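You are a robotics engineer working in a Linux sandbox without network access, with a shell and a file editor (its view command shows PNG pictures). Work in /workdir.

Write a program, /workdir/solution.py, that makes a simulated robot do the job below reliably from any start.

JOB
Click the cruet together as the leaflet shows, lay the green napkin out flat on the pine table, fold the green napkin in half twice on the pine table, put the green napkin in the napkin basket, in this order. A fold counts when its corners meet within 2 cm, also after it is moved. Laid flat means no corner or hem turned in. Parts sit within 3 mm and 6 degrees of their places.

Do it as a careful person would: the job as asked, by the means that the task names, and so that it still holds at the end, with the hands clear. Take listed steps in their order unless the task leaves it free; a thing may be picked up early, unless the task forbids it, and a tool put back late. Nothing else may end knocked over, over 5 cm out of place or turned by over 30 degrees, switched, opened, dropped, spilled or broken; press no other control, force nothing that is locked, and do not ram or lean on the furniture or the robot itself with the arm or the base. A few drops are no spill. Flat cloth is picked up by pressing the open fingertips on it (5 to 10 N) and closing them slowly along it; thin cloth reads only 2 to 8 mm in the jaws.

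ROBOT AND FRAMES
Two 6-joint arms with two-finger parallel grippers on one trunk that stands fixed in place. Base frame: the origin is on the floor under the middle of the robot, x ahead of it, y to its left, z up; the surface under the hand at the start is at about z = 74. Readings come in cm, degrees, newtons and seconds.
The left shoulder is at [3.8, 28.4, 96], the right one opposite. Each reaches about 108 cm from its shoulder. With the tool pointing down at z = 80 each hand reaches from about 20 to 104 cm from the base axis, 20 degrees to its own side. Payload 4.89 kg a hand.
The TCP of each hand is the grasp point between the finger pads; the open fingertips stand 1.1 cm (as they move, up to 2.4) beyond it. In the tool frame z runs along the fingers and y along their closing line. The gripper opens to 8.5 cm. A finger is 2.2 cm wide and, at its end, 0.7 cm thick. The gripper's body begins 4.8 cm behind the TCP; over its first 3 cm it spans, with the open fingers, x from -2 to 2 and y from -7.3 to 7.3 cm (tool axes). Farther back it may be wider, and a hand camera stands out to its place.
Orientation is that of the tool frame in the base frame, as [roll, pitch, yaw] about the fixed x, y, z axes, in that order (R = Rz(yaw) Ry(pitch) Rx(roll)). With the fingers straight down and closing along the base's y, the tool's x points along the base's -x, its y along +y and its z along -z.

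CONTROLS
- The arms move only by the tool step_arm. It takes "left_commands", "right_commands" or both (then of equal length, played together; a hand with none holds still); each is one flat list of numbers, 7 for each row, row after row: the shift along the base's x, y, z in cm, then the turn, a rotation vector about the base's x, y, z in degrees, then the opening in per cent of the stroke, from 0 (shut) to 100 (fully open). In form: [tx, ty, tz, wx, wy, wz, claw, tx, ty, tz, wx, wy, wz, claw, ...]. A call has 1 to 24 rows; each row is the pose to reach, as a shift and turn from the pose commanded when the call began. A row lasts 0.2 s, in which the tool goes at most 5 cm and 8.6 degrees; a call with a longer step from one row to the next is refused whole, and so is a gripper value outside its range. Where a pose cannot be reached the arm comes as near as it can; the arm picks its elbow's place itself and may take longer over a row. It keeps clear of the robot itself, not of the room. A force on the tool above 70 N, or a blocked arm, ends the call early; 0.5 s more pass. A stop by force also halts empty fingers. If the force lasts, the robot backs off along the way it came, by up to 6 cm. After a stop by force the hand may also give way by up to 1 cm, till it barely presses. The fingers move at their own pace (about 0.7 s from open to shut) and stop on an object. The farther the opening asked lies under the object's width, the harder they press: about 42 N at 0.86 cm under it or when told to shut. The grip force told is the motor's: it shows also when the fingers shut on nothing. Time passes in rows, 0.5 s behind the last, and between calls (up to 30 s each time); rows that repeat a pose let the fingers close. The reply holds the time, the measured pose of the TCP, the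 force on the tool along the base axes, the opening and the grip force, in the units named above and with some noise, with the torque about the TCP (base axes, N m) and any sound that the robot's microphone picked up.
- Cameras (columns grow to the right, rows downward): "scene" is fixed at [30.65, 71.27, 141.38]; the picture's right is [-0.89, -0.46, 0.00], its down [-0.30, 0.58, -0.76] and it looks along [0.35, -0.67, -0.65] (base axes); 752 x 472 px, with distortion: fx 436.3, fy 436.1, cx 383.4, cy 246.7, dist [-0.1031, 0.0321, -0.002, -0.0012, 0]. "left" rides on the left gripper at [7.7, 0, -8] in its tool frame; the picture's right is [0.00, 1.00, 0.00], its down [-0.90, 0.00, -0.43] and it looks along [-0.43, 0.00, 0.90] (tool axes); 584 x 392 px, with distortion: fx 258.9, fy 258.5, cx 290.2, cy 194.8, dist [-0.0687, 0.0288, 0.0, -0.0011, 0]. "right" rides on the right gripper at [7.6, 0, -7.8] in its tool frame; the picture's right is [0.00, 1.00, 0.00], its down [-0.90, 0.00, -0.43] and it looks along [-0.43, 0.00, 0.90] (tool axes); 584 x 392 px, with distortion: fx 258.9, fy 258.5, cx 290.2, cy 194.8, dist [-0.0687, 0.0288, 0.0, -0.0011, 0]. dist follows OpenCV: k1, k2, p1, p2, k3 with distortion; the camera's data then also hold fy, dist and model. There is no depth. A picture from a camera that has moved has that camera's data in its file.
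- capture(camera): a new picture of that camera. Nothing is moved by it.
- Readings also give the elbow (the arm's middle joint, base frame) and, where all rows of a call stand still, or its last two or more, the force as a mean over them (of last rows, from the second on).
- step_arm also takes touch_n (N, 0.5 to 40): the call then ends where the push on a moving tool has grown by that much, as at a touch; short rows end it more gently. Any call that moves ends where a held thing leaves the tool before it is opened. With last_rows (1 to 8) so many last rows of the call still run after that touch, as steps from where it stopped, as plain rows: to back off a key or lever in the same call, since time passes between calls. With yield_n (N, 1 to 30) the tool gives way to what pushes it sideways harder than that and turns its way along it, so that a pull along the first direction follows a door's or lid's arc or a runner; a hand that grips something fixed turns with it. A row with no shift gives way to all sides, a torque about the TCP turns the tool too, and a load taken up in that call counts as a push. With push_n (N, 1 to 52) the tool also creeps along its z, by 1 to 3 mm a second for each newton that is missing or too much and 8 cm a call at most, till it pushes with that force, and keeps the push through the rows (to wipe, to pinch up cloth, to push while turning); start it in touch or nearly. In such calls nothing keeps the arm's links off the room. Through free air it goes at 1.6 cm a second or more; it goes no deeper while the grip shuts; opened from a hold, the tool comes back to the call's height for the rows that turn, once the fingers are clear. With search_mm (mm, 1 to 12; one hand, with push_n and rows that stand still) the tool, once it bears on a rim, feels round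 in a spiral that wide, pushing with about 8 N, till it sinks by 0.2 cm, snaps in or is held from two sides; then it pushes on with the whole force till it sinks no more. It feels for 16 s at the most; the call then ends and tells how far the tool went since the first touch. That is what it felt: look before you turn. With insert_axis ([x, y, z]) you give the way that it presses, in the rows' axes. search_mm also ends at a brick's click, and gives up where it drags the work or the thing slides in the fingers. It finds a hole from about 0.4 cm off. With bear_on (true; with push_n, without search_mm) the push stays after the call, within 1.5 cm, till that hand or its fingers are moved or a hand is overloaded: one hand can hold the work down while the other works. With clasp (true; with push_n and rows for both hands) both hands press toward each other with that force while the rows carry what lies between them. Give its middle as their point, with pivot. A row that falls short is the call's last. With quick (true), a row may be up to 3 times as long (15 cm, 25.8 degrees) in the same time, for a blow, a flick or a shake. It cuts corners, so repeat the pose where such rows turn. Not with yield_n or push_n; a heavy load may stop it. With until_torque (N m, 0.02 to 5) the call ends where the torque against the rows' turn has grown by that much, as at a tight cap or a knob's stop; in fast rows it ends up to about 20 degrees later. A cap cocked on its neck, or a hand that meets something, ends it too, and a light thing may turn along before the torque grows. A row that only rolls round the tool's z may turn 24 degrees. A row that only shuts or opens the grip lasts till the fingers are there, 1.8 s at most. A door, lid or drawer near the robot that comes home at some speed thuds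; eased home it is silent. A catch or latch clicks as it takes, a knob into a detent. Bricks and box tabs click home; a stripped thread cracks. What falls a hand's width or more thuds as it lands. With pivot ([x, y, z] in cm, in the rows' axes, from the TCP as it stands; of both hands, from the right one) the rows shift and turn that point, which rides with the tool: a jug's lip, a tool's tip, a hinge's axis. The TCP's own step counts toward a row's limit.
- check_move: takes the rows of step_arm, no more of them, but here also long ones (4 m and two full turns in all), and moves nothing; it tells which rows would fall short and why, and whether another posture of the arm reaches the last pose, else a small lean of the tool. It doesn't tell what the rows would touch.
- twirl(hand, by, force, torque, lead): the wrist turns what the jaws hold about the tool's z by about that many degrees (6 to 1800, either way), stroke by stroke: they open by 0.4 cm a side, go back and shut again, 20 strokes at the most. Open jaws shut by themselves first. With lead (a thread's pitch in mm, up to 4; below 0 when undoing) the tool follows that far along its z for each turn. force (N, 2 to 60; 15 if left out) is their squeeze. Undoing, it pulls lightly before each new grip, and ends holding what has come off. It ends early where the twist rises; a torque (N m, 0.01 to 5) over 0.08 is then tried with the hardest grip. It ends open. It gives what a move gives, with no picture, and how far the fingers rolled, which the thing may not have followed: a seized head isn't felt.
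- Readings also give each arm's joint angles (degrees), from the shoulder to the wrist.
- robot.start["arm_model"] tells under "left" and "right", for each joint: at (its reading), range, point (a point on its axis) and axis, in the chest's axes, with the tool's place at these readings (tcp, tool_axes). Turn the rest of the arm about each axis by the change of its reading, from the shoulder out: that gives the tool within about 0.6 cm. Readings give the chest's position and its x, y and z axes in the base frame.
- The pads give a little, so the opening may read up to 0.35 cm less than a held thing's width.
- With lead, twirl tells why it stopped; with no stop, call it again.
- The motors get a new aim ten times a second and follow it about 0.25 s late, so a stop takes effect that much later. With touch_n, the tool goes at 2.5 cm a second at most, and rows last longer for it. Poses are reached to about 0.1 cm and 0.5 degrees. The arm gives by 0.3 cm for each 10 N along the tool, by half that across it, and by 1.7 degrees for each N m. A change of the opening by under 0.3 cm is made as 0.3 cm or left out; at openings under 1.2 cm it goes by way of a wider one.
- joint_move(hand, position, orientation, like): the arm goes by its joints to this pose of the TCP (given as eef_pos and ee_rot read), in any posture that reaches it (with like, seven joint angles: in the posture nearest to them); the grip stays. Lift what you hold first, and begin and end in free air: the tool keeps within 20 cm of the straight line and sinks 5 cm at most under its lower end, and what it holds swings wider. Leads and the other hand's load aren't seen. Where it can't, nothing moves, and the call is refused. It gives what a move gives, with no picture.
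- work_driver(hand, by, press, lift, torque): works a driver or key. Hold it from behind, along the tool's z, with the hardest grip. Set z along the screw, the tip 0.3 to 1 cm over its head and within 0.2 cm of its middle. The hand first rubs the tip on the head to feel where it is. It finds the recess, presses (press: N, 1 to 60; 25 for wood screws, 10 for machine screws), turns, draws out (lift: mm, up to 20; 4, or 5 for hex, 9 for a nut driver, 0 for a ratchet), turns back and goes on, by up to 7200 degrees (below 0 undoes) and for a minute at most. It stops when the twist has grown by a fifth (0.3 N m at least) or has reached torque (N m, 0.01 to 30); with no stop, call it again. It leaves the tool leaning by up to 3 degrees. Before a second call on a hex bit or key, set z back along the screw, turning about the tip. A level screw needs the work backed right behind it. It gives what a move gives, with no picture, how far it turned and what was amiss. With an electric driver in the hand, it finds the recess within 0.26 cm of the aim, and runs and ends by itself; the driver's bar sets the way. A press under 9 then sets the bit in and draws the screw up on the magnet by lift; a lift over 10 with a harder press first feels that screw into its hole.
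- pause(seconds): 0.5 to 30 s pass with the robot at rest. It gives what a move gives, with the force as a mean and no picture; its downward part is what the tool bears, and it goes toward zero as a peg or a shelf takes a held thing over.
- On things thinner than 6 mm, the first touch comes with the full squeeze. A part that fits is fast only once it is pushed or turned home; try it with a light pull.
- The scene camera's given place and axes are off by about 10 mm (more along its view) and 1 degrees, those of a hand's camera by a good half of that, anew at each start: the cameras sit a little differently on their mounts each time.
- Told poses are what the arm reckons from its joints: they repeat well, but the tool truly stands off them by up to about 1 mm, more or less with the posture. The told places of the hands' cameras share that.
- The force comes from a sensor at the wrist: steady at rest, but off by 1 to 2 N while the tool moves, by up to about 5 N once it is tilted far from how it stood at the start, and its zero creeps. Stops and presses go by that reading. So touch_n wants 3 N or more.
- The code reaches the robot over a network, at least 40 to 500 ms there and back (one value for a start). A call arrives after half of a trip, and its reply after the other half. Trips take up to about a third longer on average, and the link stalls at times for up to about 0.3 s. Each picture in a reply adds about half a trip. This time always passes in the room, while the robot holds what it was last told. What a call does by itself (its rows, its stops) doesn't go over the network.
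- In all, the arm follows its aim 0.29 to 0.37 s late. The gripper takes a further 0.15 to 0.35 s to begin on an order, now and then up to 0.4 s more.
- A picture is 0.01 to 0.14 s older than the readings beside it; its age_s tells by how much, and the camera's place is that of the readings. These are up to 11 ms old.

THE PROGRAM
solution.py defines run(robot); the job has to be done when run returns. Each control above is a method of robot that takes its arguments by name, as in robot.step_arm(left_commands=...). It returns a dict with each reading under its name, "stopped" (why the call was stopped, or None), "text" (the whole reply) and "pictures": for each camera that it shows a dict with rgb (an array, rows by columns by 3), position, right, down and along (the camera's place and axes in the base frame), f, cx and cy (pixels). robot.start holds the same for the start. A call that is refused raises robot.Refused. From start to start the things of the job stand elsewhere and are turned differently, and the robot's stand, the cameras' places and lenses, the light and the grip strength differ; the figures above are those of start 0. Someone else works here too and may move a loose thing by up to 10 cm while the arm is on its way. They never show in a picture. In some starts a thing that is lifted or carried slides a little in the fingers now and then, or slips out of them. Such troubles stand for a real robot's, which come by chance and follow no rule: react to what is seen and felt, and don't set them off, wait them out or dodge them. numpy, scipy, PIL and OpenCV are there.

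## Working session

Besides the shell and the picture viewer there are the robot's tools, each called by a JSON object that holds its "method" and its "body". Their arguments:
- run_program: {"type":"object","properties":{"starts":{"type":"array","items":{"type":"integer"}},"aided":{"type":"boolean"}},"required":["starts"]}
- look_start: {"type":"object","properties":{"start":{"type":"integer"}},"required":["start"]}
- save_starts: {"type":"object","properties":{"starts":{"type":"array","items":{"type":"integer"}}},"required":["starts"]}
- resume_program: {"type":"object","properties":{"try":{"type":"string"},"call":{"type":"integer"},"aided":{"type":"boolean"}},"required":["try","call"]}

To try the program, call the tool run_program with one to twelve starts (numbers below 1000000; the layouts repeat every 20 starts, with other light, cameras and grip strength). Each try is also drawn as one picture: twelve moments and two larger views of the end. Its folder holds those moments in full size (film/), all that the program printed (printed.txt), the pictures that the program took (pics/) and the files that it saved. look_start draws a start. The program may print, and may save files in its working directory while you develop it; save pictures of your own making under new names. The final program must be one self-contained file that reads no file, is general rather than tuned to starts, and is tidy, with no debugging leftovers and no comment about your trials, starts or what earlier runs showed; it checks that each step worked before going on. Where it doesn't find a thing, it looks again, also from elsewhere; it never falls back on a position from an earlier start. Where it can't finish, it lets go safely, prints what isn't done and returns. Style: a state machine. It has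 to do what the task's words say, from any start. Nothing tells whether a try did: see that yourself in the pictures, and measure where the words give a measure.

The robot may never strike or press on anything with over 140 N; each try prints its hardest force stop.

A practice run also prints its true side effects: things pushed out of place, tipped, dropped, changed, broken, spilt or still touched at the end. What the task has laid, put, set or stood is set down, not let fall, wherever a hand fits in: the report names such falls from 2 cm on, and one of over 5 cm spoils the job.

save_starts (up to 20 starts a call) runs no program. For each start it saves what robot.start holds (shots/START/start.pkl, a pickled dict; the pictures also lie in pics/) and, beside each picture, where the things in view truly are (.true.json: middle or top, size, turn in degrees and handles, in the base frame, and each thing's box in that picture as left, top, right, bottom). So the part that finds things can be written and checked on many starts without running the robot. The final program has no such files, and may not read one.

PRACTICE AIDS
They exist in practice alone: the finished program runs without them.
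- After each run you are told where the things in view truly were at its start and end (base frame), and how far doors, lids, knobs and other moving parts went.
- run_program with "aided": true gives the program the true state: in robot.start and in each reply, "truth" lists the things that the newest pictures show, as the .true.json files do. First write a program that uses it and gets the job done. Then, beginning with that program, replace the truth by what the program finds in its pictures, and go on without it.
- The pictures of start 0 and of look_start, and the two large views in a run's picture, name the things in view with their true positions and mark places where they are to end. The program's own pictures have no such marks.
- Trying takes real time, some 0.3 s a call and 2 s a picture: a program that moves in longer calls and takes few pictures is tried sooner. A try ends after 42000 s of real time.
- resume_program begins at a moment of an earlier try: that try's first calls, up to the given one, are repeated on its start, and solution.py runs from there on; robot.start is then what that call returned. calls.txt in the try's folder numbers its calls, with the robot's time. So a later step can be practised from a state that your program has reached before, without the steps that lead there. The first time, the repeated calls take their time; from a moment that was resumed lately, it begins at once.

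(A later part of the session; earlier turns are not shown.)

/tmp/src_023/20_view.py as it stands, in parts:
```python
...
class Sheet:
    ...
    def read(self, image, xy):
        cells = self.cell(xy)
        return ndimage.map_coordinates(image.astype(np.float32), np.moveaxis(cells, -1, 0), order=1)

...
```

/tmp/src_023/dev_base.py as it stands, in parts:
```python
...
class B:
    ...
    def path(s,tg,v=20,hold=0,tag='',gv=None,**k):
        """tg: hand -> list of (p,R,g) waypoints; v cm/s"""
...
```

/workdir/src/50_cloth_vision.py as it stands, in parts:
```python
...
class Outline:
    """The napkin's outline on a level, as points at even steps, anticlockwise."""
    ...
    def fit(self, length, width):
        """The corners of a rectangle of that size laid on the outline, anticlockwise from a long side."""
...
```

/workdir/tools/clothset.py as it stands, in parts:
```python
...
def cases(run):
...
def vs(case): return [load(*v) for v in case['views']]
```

View /workdir/v/a.png

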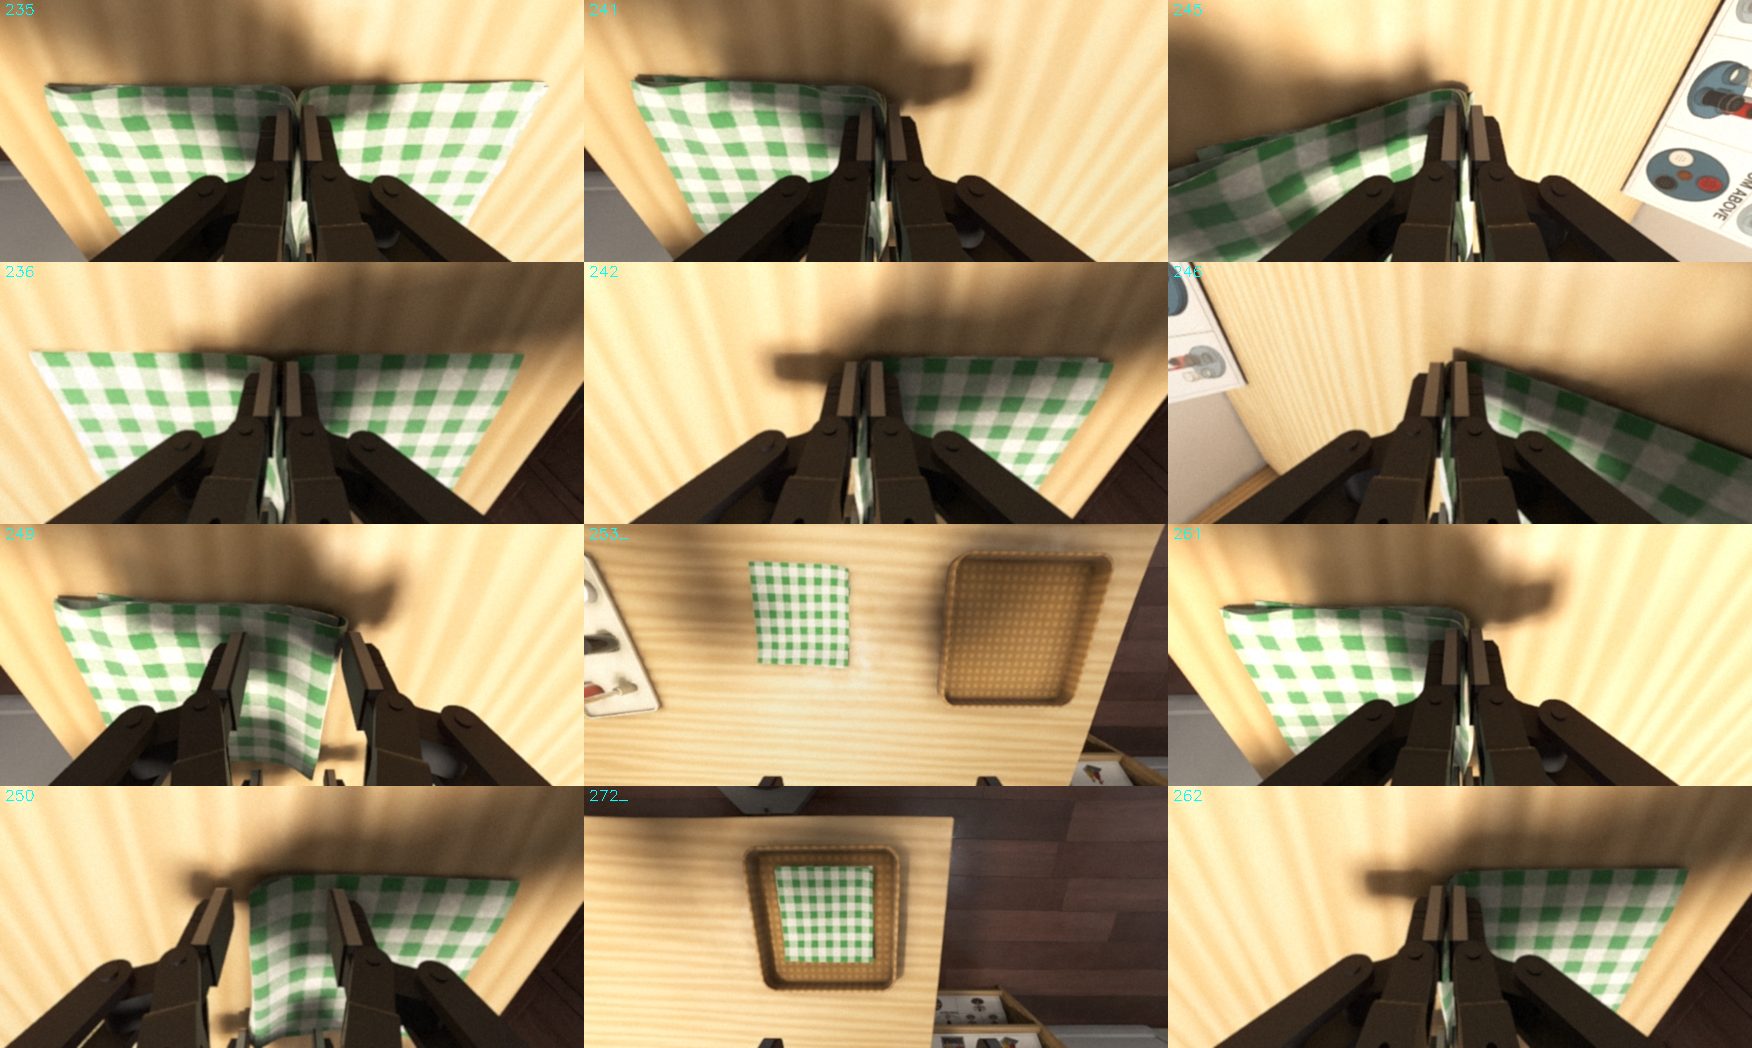

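```bash
cd /workdir && cat src/40_cruet.py
```

```text
# ---------------------------------------------------------------- putting the cruet together

class Cruet:
    """Finds the stand and the parts and seats them with the right hand."""

    HAND = 'right'

    def __init__(self, rig, edge, tray, stand):
        self.rig, self.edge, self.tray = rig, edge, tray
        self.sockets = {'centre': stand}
        self.seated = []
        self.places = {}
        self.held = None

    def filled(self):
        return {part.socket: part for part in self.seated}

    def foot(self, place):
        return TABLE + 0.4 * bool(self.tray.gap(place) < 0)

    def posts(self, but=None):
        """All that stands in the hand's way."""
        loose = [(place, part.width / 2, self.foot(place) + part.height)
                 for part, place in self.places.items() if part is not but]
        seated = [(self.sockets[part.socket], part.width / 2, part.rest + part.height)
                  for part in self.seated if but is None or part.socket != but.socket or self.held is None]
        return loose + seated + self.tray.posts()

    def roomy_yaw(self, pos, opening, posts):
        return max(range(-90, 91, 10), key=lambda yaw: min(clearance(pos, yaw, opening, posts), 1.5) - abs(yaw) / 250)

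    def see_stand(self):
        """Measure the stand from two sides; returns the pictures."""
        for distance in (24, 24, 40, 46):
            near = self.sockets['centre']
            views = [self.rig.view(self.HAND, at(near, RING), distance + 4 * (HANDLE in self.seated), yaw, pitch)
                     for yaw, pitch in ((0, 22), (-30, -8))]
            centre = find_disc(views, self.edge, near, distance - 8)
            if centre is not None:
                self.sockets = find_sockets(views, centre, self.filled())
                if norm(centre - near) < 4 and distance < 30:
                    return views
                return self.see_stand() if distance > 30 else views
        raise Trouble('the cruet stand is not to be found')

    def see_parts(self, wide=False):
        """Find the loose parts that stand upright on or around the tray."""
        near = self.tray.centre
        views = [self.rig.view(self.HAND, at(near, TABLE + 2), 42 if wide else 32, yaw, pitch)
                 for yaw, pitch in (((30, 25), (-30, 10), (0, -5)) if wide else ((0, 20), (45, -5), (-45, -5)))]
        self.tray = find_box(views, TRAY, self.edge, near, 14) or self.tray
        stand = find_disc(views, self.edge, self.sockets['centre'], 12)
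        stand = self.sockets['centre'] if stand is None else stand

        def allowed(xy):
            return (np.linalg.norm(xy - stand, axis=-1) > STAND_RADIUS + 0.8) & in_reach(xy, self.edge)

        self.places = {}
        for part in PARTS:
            if part not in self.seated:
                place, score = find_part(views, part, TABLE + 0.3, near, 32 if wide else 22, allowed)
                log('part', part.name, place, score)  # DEV
                if score > 0.5:
                    self.places[part] = place

    def stand_route(self, obstacles):
        """A way for the stand over bare table to the tray's right, where it leaves room for the napkin."""
        start, tray = self.sockets['centre'], self.tray
        right = tray.centre[1] - np.abs(rectangle(tray.length, tray.width, tray.yaw)[0][:, 1]).max()
        routes = []
        for depth, sway, spare in product(np.arange(18, 30, 2), (0, 3, 6, -3), (10.5, 13, 16)):
            goal = np.array([max(tray.centre[0] + 2, self.edge + 14), right - spare])
            back = tray.centre[0] + depth
            route = np.array([start, (back, start[1] + sway), (back, goal[1]), goal])
            track = np.vstack([np.linspace(a, b, 14) for a, b in zip(route, route[1:])])[2:]
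            gap = min(tray.gap(track).min(), cKDTree(obstacles).query(track)[0].min()) - STAND_RADIUS
            routes.append((min(gap, 3.5) - 0.05 * (depth + abs(sway) + spare), route, track))
        return max(routes, key=lambda entry: entry[0])[1:]

    def stand_is_aside(self):
        return self.sockets['centre'][1] < self.tray.centre[1] - 10

    def carry_stand(self, obstacles):
        """Take the stand by the inner walls of two sockets and carry it just over the table."""
        rig, hand, posts = self.rig, self.HAND, self.posts()
        self.see_stand()
        centre = self.sockets['centre']
        route, track = self.stand_route(np.vstack([obstacles, *self.places.values()]))
        height = PLATE + 0.2 + tip(4.5)
        grips = []
        for a, b in combinations(('red', 'white', 'black'), 2):
            offset = (self.sockets[a] + self.sockets[b]) / 2 - centre
            yaw = yaw_closing(self.sockets[a] - self.sockets[b])
            gap = min(clearance(at(point + offset, height), yaw, 5.4, posts) for point in track[::2])
            grips.append((min(gap, 2) - abs(yaw) / 100, offset, yaw))
        _, offset, yaw = max(grips, key=lambda grip: grip[0])
        rig.travel({hand: Pose(at(centre + offset, height + 7), down(yaw), WIDE)})
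        now = find_disc([rig.look(hand)], self.edge, centre, 3)
        if now is None or norm(now - centre) > 0.45:
            return
        rig.go_exactly(hand, at(centre + offset, height + 2), opening=5.4)
        if not rig.go(hand, at(centre + offset, height), touch_n=4) or rig.pos(hand)[2] < height + 0.3:
            rig.go(hand, opening=0.0, hold=2)
            if 3.3 < rig.width(hand) < 4.7:
                rig.go(hand, at(centre + offset, height + 0.6), speed=3)
                rig.move({hand: [Pose(at(point + offset, height + 0.6)) for point in route[1:]]}, speed=14)
                self.sockets['centre'] = rig.pos(hand)[:2] - offset
                if rig.width(hand) > 3:
                    rig.go(hand, at(rig.aim[hand].pos, height - 0.1), touch_n=5)
            if rig.width(hand) > 3:
                rig.go(hand, opening=5.4, hold=1)
        rig.shift(hand, 6 * UP)
        self.see_stand()

    def pick(self, part):
        """Take the part; False if it is not where it was seen or does not stay in the fingers."""
        rig, hand = self.rig, self.HAND
        place, opening = self.places[part], part.width + 1.4
        foot, posts = self.foot(place), self.posts(part)
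        height = foot + part.hold + tip(part.width)
        yaw = self.roomy_yaw(at(place, height), opening, posts)
        hover = next(z for z in np.arange(foot + part.height + 6, TABLE + 30)
                     if clearance(at(place, z), yaw, WIDE, posts) > 1)
        rig.travel({hand: Pose(at(place, hover), down(yaw), WIDE)})
        view = rig.look(hand)
        place, score = find_part([view], part, foot, find_part([view], part, foot, place, 2.0)[0], 0.5)
        log('hover', part.name, place, score)  # DEV
        if score < 0.3 or norm(place - self.places[part]) > 1.2:
            return False
        rig.go(hand, opening=opening)
        rig.go_exactly(hand, at(place, foot + part.height + 0.5 + tip(opening)))
        if rig.go(hand, at(place, height), touch_n=4):
            rig.shift(hand, 6 * UP)
            return False
        rig.go(hand, opening=0.0, hold=2)
        self.held = part
        if not self.holds():
            self.let_go(part)
            return False
        del self.places[part]
        return True

    def holds(self):
        return abs(self.rig.width(self.HAND) - self.held.width) < 0.45

    def let_go(self, part):
        self.rig.go(self.HAND, opening=part.width + 0.9, hold=1)
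        self.rig.shift(self.HAND, (part.height - part.hold + 1) * UP, speed=10)
        self.held = None

    def bring(self, part):
        """Carry the part to just over its seat, looking once more whether the stand is still there."""
        rig, hand = self.rig, self.HAND
        reach = part.hold + tip(part.width)
        for _ in range(4):
            seat, posts = self.sockets[part.socket], self.posts(part)
            yaw = self.roomy_yaw(at(seat, part.rest + reach), part.width + 0.9, posts)
            start = rig.aim[hand]
            spot = seat - 4 * down(yaw)[:2, 0]
            way = list(zip(np.linspace(start.pos[:2], spot, 12), np.linspace(yaw_of(start.rot), yaw, 12))) + [(seat, yaw)]
            places, radius, top = (np.array(column) for column in zip(*posts))
            under = cKDTree([xy for xy, _ in way]).query(places)[0] < radius + part.width / 2 + 1.2
            low = max([*top[under], TUBE, part.rim]) + 0.9 + reach
            height = next(z for z in np.arange(max(low, start.pos[2]), TABLE + 40, 0.5)
                          if all(clearance(at(xy, z), turn, part.width, posts) > 0.9 for xy, turn in way))
            rig.go(hand, at(start.pos, height), speed=10)
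            if self.holds():
                rig.go(hand, at(spot, height), down(yaw), speed=14, hold=1)
            if not self.holds():
                return False
            view = rig.look(hand)
            centre = find_disc([view], self.edge, self.sockets['centre'], 14)
            if centre is None or norm(centre - self.sockets['centre']) < 0.5:
                rig.go(hand, at(seat, height), speed=10)
                rig.go_exactly(hand, at(seat, part.rim + 0.5 + reach), speed=8)
                return self.holds()
            self.follow_stand(centre, height)
        return False

    def follow_stand(self, centre, height):
        """Measure a stand that has been moved, with the part still in the hand."""
        rig, hand, views = self.rig, self.HAND, []
        for yaw in (30, -30):
            rig.travel({hand: Pose(at(centre - 6 * down(yaw)[:2, 0], height + 4), down(yaw))}, above=height + 8)
            views.append(rig.look(hand))
        better = find_disc(views, self.edge, centre, 3)
        self.sockets = find_sockets(views, centre if better is None else better, self.filled())

    def seat(self, part):
        """Lower the part into its seat and press it home. Returns whether it was heard to snap in."""
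        rig, hand = self.rig, self.HAND
        reach = part.hold + tip(part.width)
        bottom = at(rig.aim[hand].pos, part.rest + reach - 1.0)
        rig.go(hand, bottom, speed=1.5, touch_n=5)
        heard = rig.heard
        if rig.pos(hand)[2] - reach > part.rest + 0.5:
            rig.go(hand, hold=5, push_n=14, search_mm=6)
            heard += rig.heard
        if 'snap' not in heard:
            rig.go(hand, hold=5, push_n=17 if part.snaps else 10)
            heard += rig.heard
        place = rig.pos(hand)[:2]
        rig.shift(hand, 0.25 * UP)
        self.let_go(part)
        return 'snap' in heard, place

    def press(self, part, place):
        """Press on the part with the fingertips until it snaps in."""
        rig, hand = self.rig, self.HAND
        top = part.rest + part.height + tip(0)
        rig.travel({hand: Pose(at(place, top + 1.5), None, 0.0)}, hold=4)
        rig.go(hand, at(place, top - 0.5), speed=1.5, touch_n=5)
        snapped = 'snap' in rig.heard
        for force in (28, 40, 52):
            if not snapped and rig.pos(hand)[2] < top + 0.55:
                rig.go(hand, hold=7, push_n=force)
                snapped = 'snap' in rig.heard
        rig.shift(hand, 4 * UP, speed=10)
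        return snapped

    def sits(self, part):
        """Whether the part is seen upright in its seat."""
        self.seated.append(part)
        views = self.see_stand()
        self.seated.pop()
        seat = self.sockets[part.socket]
        place, score = find_part(views, part, part.rest, seat, 0.8)
        log('sits', part.name, place - seat, score)  # DEV
        return score > 0.3 and norm(place - seat) < 0.35
```

```bash
cd /workdir && cat src/20_view.py src/30_scene.py; cat tools/dev.py tools/clothset.py
```

```text
# ---------------------------------------------------------------- cameras

CAMERA_PLACE = np.array([7.7, 0.0, -7.9])
CAMERA_AXIS = np.array([-0.43, 0.0, 0.903])


def camera_pose(target, distance, yaw=0.0, pitch=25.5):
    """The pose at which a hand's camera faces the target; at the default pitch it looks straight down."""
    rot = down(yaw, pitch)
    return Pose(np.asarray(target, float) - rot @ (distance * CAMERA_AXIS + CAMERA_PLACE), rot)


class View:
    """A picture with its camera, corrected by the error of its mount (shift and turn in camera axes)."""

    def __init__(self, picture, mount, wood, opening, holding=False):
        self.rgb = np.ascontiguousarray(picture['rgb'])
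        self.tone = np.log(self.rgb + np.float32(6)) - np.float32(wood)
        self.matrix = np.array([[picture['f'], 0, picture['cx']],
                                [0, picture.get('fy', picture['f']), picture['cy']], [0, 0, 1.0]])
        self.dist = np.array(picture.get('dist', np.zeros(5)), float)
        self.told = np.array(picture['position'], float), np.array([picture[k] for k in ('right', 'down', 'along')]).T
        self.remount(mount)
        self.clear = self._past_fingers(opening, holding)

    def remount(self, mount):
        origin, axes = self.told
        self.origin = origin + axes @ mount[:3]
        self.axes = axes @ Rotation.from_rotvec(mount[3:], degrees=True).as_matrix()

    def project(self, points):
        local = (np.asarray(points, float) - self.origin) @ self.axes
        depth = np.maximum(local[..., 2], 1e-3)
        x, y = np.clip(local[..., 0] / depth, -2, 2), np.clip(local[..., 1] / depth, -2, 2)
        k1, k2, p1, p2, k3 = self.dist
        r = x * x + y * y
        scale = 1 + r * (k1 + r * (k2 + r * k3))
        bent = np.stack([x * scale + 2 * p1 * x * y + p2 * (r + 2 * x * x),
                         y * scale + p1 * (r + 2 * y * y) + 2 * p2 * x * y], -1)
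        return bent * np.diag(self.matrix)[:2] + self.matrix[:2, 2]

    def local_rays(self, pixels):
        flat = cv2.undistortPoints(np.asarray(pixels, float).reshape(-1, 1, 2), self.matrix, self.dist)[:, 0]
        rays = np.column_stack([flat, np.ones(len(flat))])
        return rays / np.linalg.norm(rays, axis=1, keepdims=True)

    def on_plane(self, pixels, z):
        rays = self.local_rays(pixels) @ self.axes.T
        return self.origin + rays * ((z - self.origin[2]) / rays[:, 2])[:, None]



    def _past_fingers(self, opening, holding):
        """The pixels that the hand itself leaves free."""
        to_camera = np.array([[0, 1, 0], [-CAMERA_AXIS[2], 0, CAMERA_AXIS[0]], CAMERA_AXIS])
        end, half = tip(opening), opening / 2
        blocks = [[(2.2, -4.8, -4.5, 4.5), (3.0, -6.0, -4.5, 4.5)]]
        for side in (1, -1):
            inner = -0.3 if holding else half - 0.25
            pad = [(1.35, end + 0.2, inner, half + 1.1), (1.35, end - 4.0, inner, half + 1.8)]
            link = [(1.6, end - 3.0, half - 0.3, half + 2.4), (2.2, -5.0, 0.5, 7.5)]
            blocks += [[(x, z, side * a, side * b) for x, z, a, b in block] for block in (pad, link)]
        clear = np.ones(self.rgb.shape[:2], np.uint8)
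        for block in blocks:
            corners = np.array([(s * x, y, z) for x, z, *ys in block for y in ys for s in (1, -1)])
            pixels = self.project(self.told[0] + (corners - CAMERA_PLACE) @ (self.told[1] @ to_camera).T)
            cv2.fillConvexPoly(clear, cv2.convexHull(np.round(pixels).astype(np.int32)), 0)
        return clear

    def sample(self, points):
        """The tone at points in the room, against that of the table's wood, and whether they are in view."""
        pixels = self.project(points).astype(np.float32)
        grid = pixels.reshape(-1, pixels.shape[-2], 2)
        tone = cv2.remap(self.tone, grid, None, cv2.INTER_LINEAR, borderMode=cv2.BORDER_REPLICATE)
        seen = cv2.remap(self.clear, grid, None, cv2.INTER_NEAREST)
        return tone.reshape(np.shape(points)), seen.reshape(np.shape(points)[:-1]) > 0


class Sheet:
    """A square grid laid over the table: rows run along x, columns along y."""

    def __init__(self, centre, half, step):
        self.step = step
        count = 2 * int(round(half / step)) + 1
        self.corner = np.asarray(centre, float)[:2] - count // 2 * step
        self.xy = self.place(np.indices((count, count)).transpose(1, 2, 0))

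    def place(self, cells):
        return self.corner + np.asarray(cells) * self.step

    def cell(self, xy):
        return (np.asarray(xy) - self.corner) / self.step

    def points(self, z):
        return np.dstack([self.xy, np.broadcast_to(z, self.xy.shape[:2])])

    def read(self, image, xy):
        cells = self.cell(xy)
        return ndimage.map_coordinates(image.astype(np.float32), np.moveaxis(cells, -1, 0), order=1)

    def peak(self, score):
        cell = np.unravel_index(np.argmax(score), score.shape)
        return self.place(cell), float(score[cell])


def blur(image, sigma):
    return cv2.GaussianBlur(np.asarray(image, np.float32), (0, 0), sigma)


def circle(radius, centre=(0.0, 0.0)):
    """An outline: points, and their outward normals."""
    normals = heading(np.linspace(0, 360, 90, endpoint=False)).T
    return np.asarray(centre) + radius * normals, normals


def rectangle(length, width, yaw):
    points, normals = [], []
    for quarter in range(4):
        normal = heading(yaw + 90 * quarter)
        out, along = (width, length) if quarter % 2 else (length, width)
        for offset in np.arange(1.5 - along / 2, along / 2 - 1.4, 0.2):
            points.append(normal * out / 2 + offset * across(normal))
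            normals.append(normal)
    return np.array(points), np.array(normals)


class Edges:
    """The edges that pictures show at one height. With a tint, only those count at which the
    tone changes that way from the outside of an outline to its inside."""

    def __init__(self, views, sheet, z, tint=None, faint=0.2):
        self.sheet, self.order = sheet, 2 if tint is None else 1
        self.field, self.weight = np.zeros(sheet.xy.shape, np.float32), np.zeros(sheet.xy.shape[:2], np.float32)
        for view in views:
            tone, seen = view.sample(sheet.points(z))
            tone = blur(tone if tint is None else tone @ np.float32(tint), max(0.8, 0.05 / sheet.step))
            gx, gy = np.gradient(tone, sheet.step, axis=(0, 1))
            if tint is None:
                power = (gx * gx + gy * gy).mean(2) + faint ** 2
                field = np.dstack([(gx * gx - gy * gy).mean(2) / power, 2 * (gx * gy).mean(2) / power])
            else:
                field = -np.dstack([gx, gy]) / np.sqrt(gx * gx + gy * gy + faint ** 2)[..., None]
            self.field += field * seen[..., None]
            self.weight += seen

    def match(self, *outlines):
        """For each cell, how well the edges follow the outlines placed there, from -1 to 1."""
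        points, normals = (np.vstack(part) for part in zip(*outlines))
        reach = int(np.abs(points).max() / self.sheet.step) + 2
        cells = points / self.sheet.step + reach
        angle = self.order * np.arctan2(normals[:, 1], normals[:, 0])
        low, rest = np.floor(cells).astype(int), cells % 1

        def gather(image, values):
            kernel = np.zeros((2 * reach + 1,) * 2, np.float32)
            for corner in np.ndindex(2, 2):
                np.add.at(kernel, tuple((low + corner).T), values * np.abs(1 - rest - corner).prod(1))
            return cv2.filter2D(image, -1, kernel / len(points), borderType=cv2.BORDER_CONSTANT)

        total = gather(self.field[..., 0], np.cos(angle)) + gather(self.field[..., 1], np.sin(angle))
        return total / np.maximum(gather(self.weight, 1.0) + 0.15, 0.7)


# ---------------------------------------------------------------- the table and what stands on it

BRIGHT = (1 / 3, 1 / 3, 1 / 3)
BLUE = (-1.0, 0.0, 1.0)


def wood_tone(view):
    """The colour that the table's wood has in this camera."""
    red, green, blue = view.tone[view.clear > 0].T
    warm = (red > green) & (green > blue + 0.1) & (green > np.median(green))
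    if warm.sum() < 2000:
        raise Trouble('the table is not in view')
    return np.array([np.median(channel[warm]) for channel in (red, green, blue)])


def find_mount(views):
    """The error of a camera's mount, from points that its pictures have in common."""
    sift = cv2.SIFT_create(nfeatures=1500, contrastThreshold=0.015)
    found = []
    for view in views:
        view.remount(np.zeros(6))
        grey = cv2.cvtColor(view.rgb, cv2.COLOR_RGB2GRAY)
        grey = np.clip(grey * (230 / np.percentile(grey, 95)), 0, 255).astype(np.uint8)
        keys, looks = sift.detectAndCompute(grey, view.clear)
        if len(keys) > 10:
            found.append((view, view.local_rays([key.pt for key in keys]), looks))

    def miss(a, rays_a, b, rays_b):
        """By how many pixels two rays miss each other, and the height at which they pass."""
        rays_a, rays_b = rays_a @ a.axes.T, rays_b @ b.axes.T
        normal = np.cross(rays_a, rays_b)
        sine = np.linalg.norm(normal, axis=1)
        depth = (np.cross(b.origin - a.origin, rays_b) * normal).sum(1) / sine ** 2
        gap = normal @ (b.origin - a.origin) / sine
        return gap * a.matrix[0, 0] / np.maximum(depth, 10), a.origin[2] + depth * rays_a[:, 2]

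    ties = []
    for (a, rays_a, looks_a), (b, rays_b, looks_b) in combinations(found, 2):
        pairs = [(m.queryIdx, m.trainIdx) for m, rival in cv2.BFMatcher().knnMatch(looks_a, looks_b, k=2)
                 if m.distance < 0.8 * rival.distance]
        i, j = np.array(pairs, int).reshape(-1, 2).T
        gap, height = miss(a, rays_a[i], b, rays_b[j])
        sound = (np.abs(gap) < 25) & (height > TABLE - 6) & (height < TABLE + 16)
        ties.append((a, rays_a[i[sound]], b, rays_b[j[sound]]))

    def misses(mount):
        for view in views:
            view.remount(mount)
        return np.concatenate([miss(*tie)[0] for tie in ties] + [mount / 2])

    mount = np.zeros(6)
    for scale in (4.0, 1.5, 0.5):
        mount = least_squares(misses, mount, loss='cauchy', f_scale=scale).x
    agreeing = (np.abs(misses(mount)) < 1).sum()
    log('mount', mount, agreeing)  # DEV
    return mount if agreeing > 150 else None


def find_table_edge(views):
    """The x of the table's front edge."""
    sheet = Sheet((45.0, -10.0), 35.0, 0.25)
    edges = Edges(views, sheet, TABLE, BRIGHT, faint=1.0)
    strength = -edges.field[..., 0].sum(1) / (edges.weight.sum(1) + 40)
    row = int(np.argmax(strength))
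    return float(sheet.place([row, 0])[0]) if strength[row] > 0.4 else None


class Box(namedtuple('Box', 'length width top hue centre yaw', defaults=(None, None))):
    """A rectangular rim; hue tells whether its floor is bluer (1) or redder (-1) than the table."""

    def gap(self, xy):
        """How far points lie outside the rim; inside it, below 0."""
        axis = heading(self.yaw)
        out = np.abs((np.asarray(xy) - self.centre) @ np.array([axis, across(axis)]).T) - [self.length / 2, self.width / 2]
        return np.linalg.norm(np.maximum(out, 0), axis=-1) + np.minimum(out.max(-1), 0)

    def posts(self):
        return [(self.centre + point, 0.3, self.top) for point in rectangle(self.length, self.width, self.yaw)[0][::4]]


BASKET = Box(21.6, 21.6, TABLE + 4.0, -1)
TRAY = Box(24.0, 14.0, TABLE + 1.2, 1)


def in_reach(xy, edge, depth=42):
    """Whether places lie on the part of the table where the work is done."""
    return (xy[..., 0] > edge + 0.5) & (xy[..., 0] < edge + depth)


def find_box(views, box, edge, near, within):
    """Where the box stands on the table, or None."""
    def best(centre, half, step, yaws):
        sheet = Sheet(centre, half + norm([box.length, box.width]) / 2, step)
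        rim = Edges(views, sheet, box.top, BLUE if box.hue > 0 else None, faint=0.12)
        tone, size = mean_tone(views, sheet.points(box.top)), int(0.8 * box.width / step)
        blueness = colour(tone)[..., 1]
        floor = np.minimum(cv2.blur(box.hue * np.minimum(blueness, 2 - 3 * blueness), (size, size)), 0.15)
        floor -= cv2.blur(np.float32(greenness(tone) > 0.08), (size, size))
        allowed = (np.abs(sheet.xy - centre).max(-1) <= half) & in_reach(sheet.xy, edge)
        floor = np.where(allowed, 1.5 * floor, -9)
        return max((sheet.peak(floor + rim.match(rectangle(box.length, box.width, yaw))) + (yaw,) for yaw in yaws),
                   key=lambda found: found[1])

    turn = 45 if box.length == box.width else 90
    centre, _, yaw = best(np.asarray(near), within, 0.5, np.arange(-turn, turn, 4))
    centre, score, yaw = best(centre, 1.0, 0.15, yaw + np.arange(-3, 3.1, 1))
    log('box', box.width, centre, yaw, score)  # DEV
    return box._replace(centre=centre, yaw=float(yaw)) if score > 0.6 else None


def mean_tone(views, points):
    tones, seen = zip(*(view.sample(points) for view in views))
    seen = np.array(seen, np.float32)[..., None]
    return (np.array(tones) * seen).sum(0) / np.maximum(seen.sum(0), 1e-3)


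def colour(tone):
    """Lightness, blueness and redness."""
    return np.stack([tone.mean(-1), tone[..., 2] - tone[..., 0], tone[..., 0] - tone[..., 1]], -1)


# ---------------------------------------------------------------- seeing the cruet

# face: radius and height of the circle that a part shows from above; hues: the range of its colour;
# hold: how high over its foot the fingertips take it; rest and rim: the heights of its seat.
Part = namedtuple('Part', 'name width height face hues hold socket rest rim snaps')
WHITE = ((-0.25, 0.2, -0.4), (1.2, 0.8, 0.03))
BLACK = ((-3.0, -0.05, -0.4), (-0.4, 0.9, 0.12))
PICKS = ((-2.0, -1.0, 0.05), (-0.35, -0.05, 0.8))
BROWN = ((-1.0, -0.6, 0.08), (-0.1, 0.0, 0.45))
PLATE, RING, TUBE = TABLE + 1.2, TABLE + 2.3, TABLE + 3.0
SALT = Part('salt pot', 3.0, 5.0, (1.32, 4.35), WHITE, 2.6, 'white', PLATE, RING, False)
PEPPER = Part('pepper pot', 3.0, 5.0, (1.32, 4.35), BLACK, 2.6, 'black', PLATE, RING, False)
WHITE_TOP = Part('white top', 3.5, 1.4, (1.73, 1.25), WHITE, 0.3, 'white', PLATE + 4.1, PLATE + 5, True)
BLACK_TOP = Part('black top', 3.5, 1.4, (1.73, 1.25), BLACK, 0.3, 'black', PLATE + 4.1, PLATE + 5, True)
HOLDER = Part('pick holder', 3.0, 5.5, (1.37, 4.35), PICKS, 2.4, 'red', PLATE, RING, False)
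HANDLE = Part('handle', 2.2, 12.0, (1.08, 11.5), BROWN, 9.6, 'centre', PLATE, TUBE, True)
PARTS = (SALT, PEPPER, WHITE_TOP, BLACK_TOP, HOLDER, HANDLE)
STAND_RADIUS, SOCKET_CIRCLE = 5.8, 3.6


def find_part(views, part, foot, near, within, allowed=None):
    """Where an upright part stands with its foot at that height, and how well it matches there."""
    radius, height = part.face
    step = 0.04 if within < 2 else 0.12
    sheet = Sheet(near, within + radius + 0.5, step)
    score = Edges(views, sheet, foot + height, faint=0.7 if within < 2 else 0.25).match(circle(radius))
    low, high = np.array(part.hues)
    misfits = []
    for view in views:
        tone, seen = view.sample(sheet.points(foot + height))
        hues = blur(colour(tone), 0.4 * radius / step)
        misfits.append(np.where(seen, (np.maximum(low - hues, 0) + np.maximum(hues - high, 0)).sum(-1), np.nan))
    misfits = np.sort(np.array(misfits), axis=0)
    counted = np.isfinite(misfits).sum(0)
    misfit = np.take_along_axis(misfits, (np.maximum(counted, 1)[None] - 1) // 2, 0)[0]
    score = score - 2 * np.nan_to_num(misfit, nan=1.0)
    inside = np.linalg.norm(sheet.xy - near, axis=-1) <= within
    return sheet.peak(np.where(inside & (allowed(sheet.xy) if allowed else True), score, -9))


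def find_disc(views, edge, near, within):
    """The stand's blue disc, or None."""
    sheet = Sheet(near, within + STAND_RADIUS + 1, 0.2)
    score = Edges(views, sheet, PLATE - 0.2, BLUE, faint=0.4).match(circle(STAND_RADIUS))
    centre, score = sheet.peak(score * in_reach(sheet.xy, edge))
    log('disc', centre, score)  # DEV
    return centre if score > 0.4 else None


def find_sockets(views, centre, filled):
    """The middle of the stand and its sockets by colour. filled: the part that each one shows on top."""
    sheet = Sheet(centre, STAND_RADIUS + 1.5, 0.04)
    disc = Edges(views, sheet, PLATE - 0.2, BLUE, faint=1.5).match(circle(STAND_RADIUS))
    tube = -Edges(views, sheet, TUBE - 0.1, BRIGHT, faint=1.5).match(circle(0.48))
    walls = Edges(views, sheet, RING - 0.1, BRIGHT, faint=1.5)
    ring = walls.match(circle(1.9)) - walls.match(circle(1.57))
    centres = Sheet(centre, 0.5, 0.04).xy.reshape(-1, 1, 2)
    angles = np.arange(0, 120, 0.5)
    score = sheet.read(2 * disc + tube, centres) + sum(
        sheet.read(ring, centres + SOCKET_CIRCLE * heading(angles + turn).T) for turn in (0, 120, 240))
    i, j = np.unravel_index(np.argmax(score), score.shape)
    centre = centres[i, 0]
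    places = [centre + SOCKET_CIRCLE * heading(angles[j] + turn) for turn in (0, 120, 240)]

    def likeness(name, place):
        part = filled.get(name)
        radius, z = (0.8 * part.face[0], part.rest + part.face[1]) if part else (0.7, PLATE)
        samples = [view.sample(np.column_stack([circle(radius, place)[0], np.full(90, z)])) for view in views]
        hues = [colour(tone[seen]) for tone, seen in samples if seen.any()]
        if not hues:
            return 0.0
        light, _, red = np.percentile(np.vstack(hues), [[25], [50], [75]], axis=0)[:, 0].diagonal()
        return {'red': 3 * red, 'white': light - red, 'black': -light - red}[name]

    names = ('red', 'white', 'black')
    table = [[likeness(name, place) for place in places] for name in names]
    order = max(permutations(range(3)), key=lambda order: sum(row[k] for row, k in zip(table, order)))
    log('sockets', centre, angles[j], score[i, j], order, np.array(table))  # DEV
    return {'centre': centre, **{name: places[k] for name, k in zip(names, order)}}
import sys,glob,json,os,types,pickle,numpy as np,cv2
_s=''.join(open(m).read() for m in sorted(glob.glob('/workdir/src/[0-9][0-9]_*.py'))).replace("open('log.txt', 'w')","__import__('sys').stdout if __import__('os').environ.get('V') else open('/dev/null','w')")
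exec(compile(_s,'sol','exec'),globals())
def load(path,mount=np.zeros(6),wood=np.zeros(3),opening=8.5,holding=False):
    d=json.load(open(path.replace('.png','.json'))); d['rgb']=cv2.imread(path)[:,:,::-1].copy()
    return View(d,mount,wood,opening,holding)
def truth0(i):
    th={}
    for c in ('scene','left','right'):
        for t in json.load(open(f'/workdir/shots/{i%20}/pics/000_{c}.true.json'))['things']: th[t['name']]=t
    return th
def sheet(ims,cols,path='/workdir/v/a.png',s=1):
    ims=[np.dstack([i]*3) if i.ndim==2 else i for i in ims]
    ims=[cv2.resize(np.clip(i,0,255).astype(np.uint8),None,fx=s,fy=s,interpolation=cv2.INTER_AREA if s<1 else cv2.INTER_CUBIC) for i in ims]
    H=max(i.shape[0] for i in ims); W=max(i.shape[1] for i in ims)
    ims=[cv2.copyMakeBorder(i,0,H-i.shape[0]+2,0,W-i.shape[1]+2,0) for i in ims]
    while len(ims)%cols: ims.append(ims[0]*0)
    cv2.imwrite(path,np.vstack([np.hstack(ims[i:i+cols]) for i in range(0,len(ims),cols)])[:,:,::-1])

np.set_printoptions(precision=2,suppress=True,linewidth=200)
def show(tone,wood=np.log([225,180,115])): return np.clip(np.exp(tone+wood)-6,0,255)[::-1,::-1]
def heat(m,lo=0,hi=1): return cv2.applyColorMap(np.clip((np.asarray(m,float)[::-1,::-1]-lo)/(hi-lo)*255,0,255).astype(np.uint8),cv2.COLORMAP_VIRIDIS)[:,:,::-1]
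def views(run,h):
    m,w=pickle.load(open('/workdir/v/cal.pkl','rb'))[run,h]
    return [load(f,m,w) for f in sorted(glob.glob(f'/workdir/runs/{run}/pics/*_{h}.png'))]
RUNS=[(f'012_start{i}',i) for i in (3,21,22,24,25,26,27,38)]
# pairs of calibrated views of the napkin with truth, from the runs' logs
exec(open('/workdir/tools/top.py').read().split("if __name__")[0])
import re,ast
def cases(run):
    m,w=pickle.load(open(f'/workdir/runs/{run}/cal.pkl','rb')); out=[]; pics=[]
    fs={h:sorted(glob.glob(f'/workdir/runs/{run}/pics/*_{h}.png'))[1:] for h in HANDS}; k={h:0 for h in HANDS}
    for l in open(f'/workdir/runs/{run}/log.txt'):
        if l.startswith('   pic'):
            h=l.split()[2]
            if h in HANDS and k[h]<len(fs[h]): pics.append((h,fs[h][k[h]])); k[h]+=1
        elif l.startswith('NAP') and pics:
            c=np.array(ast.literal_eval(l[l.index('[['):l.index(']]')+2])); op=float(l.split('open')[1].split()[0])
            out.append(dict(run=run,tag=l.split()[1],views=[(f,m[h],w[h]) for h,f in pics],c=c+[*lane(run),74],open=op,o=lane(run))); pics=[]
        elif l.startswith('#'): pics=[]
    return out
def vs(case): return [load(*v) for v in case['views']]
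```

```bash
cd /workdir && cat tools/top.py | head -30; cat tools/flat.py | head -30; cat > tools/bias.py <<'E'
exec(open('/workdir/tools/clothset.py').read())
for run in sorted(os.path.basename(r) for r in glob.glob('/workdir/runs/023_*')):
    out=[]
    for c in cases(run):
        if c['tag']=='seen' and c['open']>=.98:
            O=Outline(vs(c),c['c'].mean(0)[:2],c['o'][0]); f=O.fit(30,30); out.append((f.mean(0)-c['c'].mean(0)[:2]).round(2).tolist())
    print(run,out[:6])
E
python3 tools/bias.py
```

```text
# top.py run cols first last [hand]: orthophotos of the napkin lane
exec(open('/workdir/tools/dev.py').read())
def lane(run):
    T=truth0(int(run.split('start')[1])); return np.array([T['pine table']['top'][0]-41,T['napkin basket']['centre'][1]-32])
def cv(run,h):
    m,w=pickle.load(open(f'/workdir/runs/{run}/cal.pkl','rb')); fs=sorted(glob.glob(f'/workdir/runs/{run}/pics/*_{h}.png'))
    return fs,lambda f:load(f,m[h],w[h])
if __name__=='__main__':
    ims=[]
    for run in sys.argv[2].split(','):
        fs,ld=cv(run,'left'); fs=fs[9:]
        for f in fs:
            sh=Sheet(lane(run)+[19,0],21,.14); t,seen=ld(f).sample(sh.points(74.2)); im=np.ascontiguousarray(show(t).astype(np.uint8)); cv2.putText(im,run[-3:]+' '+f[-12:-4],(3,12),0,.45,(0,0,255),1); ims.append(im)
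    sheet(ims,int(sys.argv[1]))
# looks right after a lay with open>=thr: top view + FLAT? line
exec(open('/workdir/tools/seq.py').read().split("if __name__")[0])
thr=float(sys.argv[2]); ims=[]
for d in sorted(glob.glob(f'/workdir/runs/{sys.argv[1]}_start*')):
    run=os.path.basename(d); C=cases2(run); tags=[]; tag=''
    for l in open(d+'/log.txt'):
        if l.startswith('STATE') and 'check_flat' not in l: tag=l.split()[1]
        elif l.startswith('LAY'): p=l.split(); tag='L'+p[2]+p[3][1:-1]+'r'+p[-1]
        elif l.startswith('NAP held'): tag+='h'
        elif l.startswith('NAP seen'): tags.append([tag,'']); tag='smooth'
        elif l.startswith('FLAT?') and tags: tags[-1][1]=l[6:].strip()
    for c,(t,f) in zip(C,tags):
        if c['open']>=thr and t.endswith('h'):
            c=dict(c,o=c['c'][:,:2].mean(0)-[19,0],grips=[]); im=tile(c,17.5); cv2.putText(im,t,(110,150),0,.6,(0,0,255),2); ims.append(im)
            s=np.linalg.norm(c['c']-np.roll(c['c'],1,0),axis=1).round(1)
            print(run[-2:],t,c['open'],'z',(c['c'][:,2]-74).round(1),'s',s,'|',f)
sheet(ims,7)
023_start40 [[-0.31, -1.06], [-0.33, -1.06]]
023_start43 [[-0.23, -1.02]]
023_start44 []
023_start45 [[-0.47, -0.95], [-0.2, -1.11], [-0.59, -1.23], [-0.71, -1.24]]
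023_start47 [[-0.28, -1.77], [-0.2, -1.96], [0.02, -1.6]]
023_start48 [[-0.16, -0.81]]
023_start49 [[-0.47, -0.87]]
023_start54 [[-0.27, -1.04], [-0.17, -1.04], [-0.36, -1.2]]
023_start55 []
023_start56 []
023_start58 [[-0.13, 0.11]]
023_start59 [[0.19, -0.98]]
```

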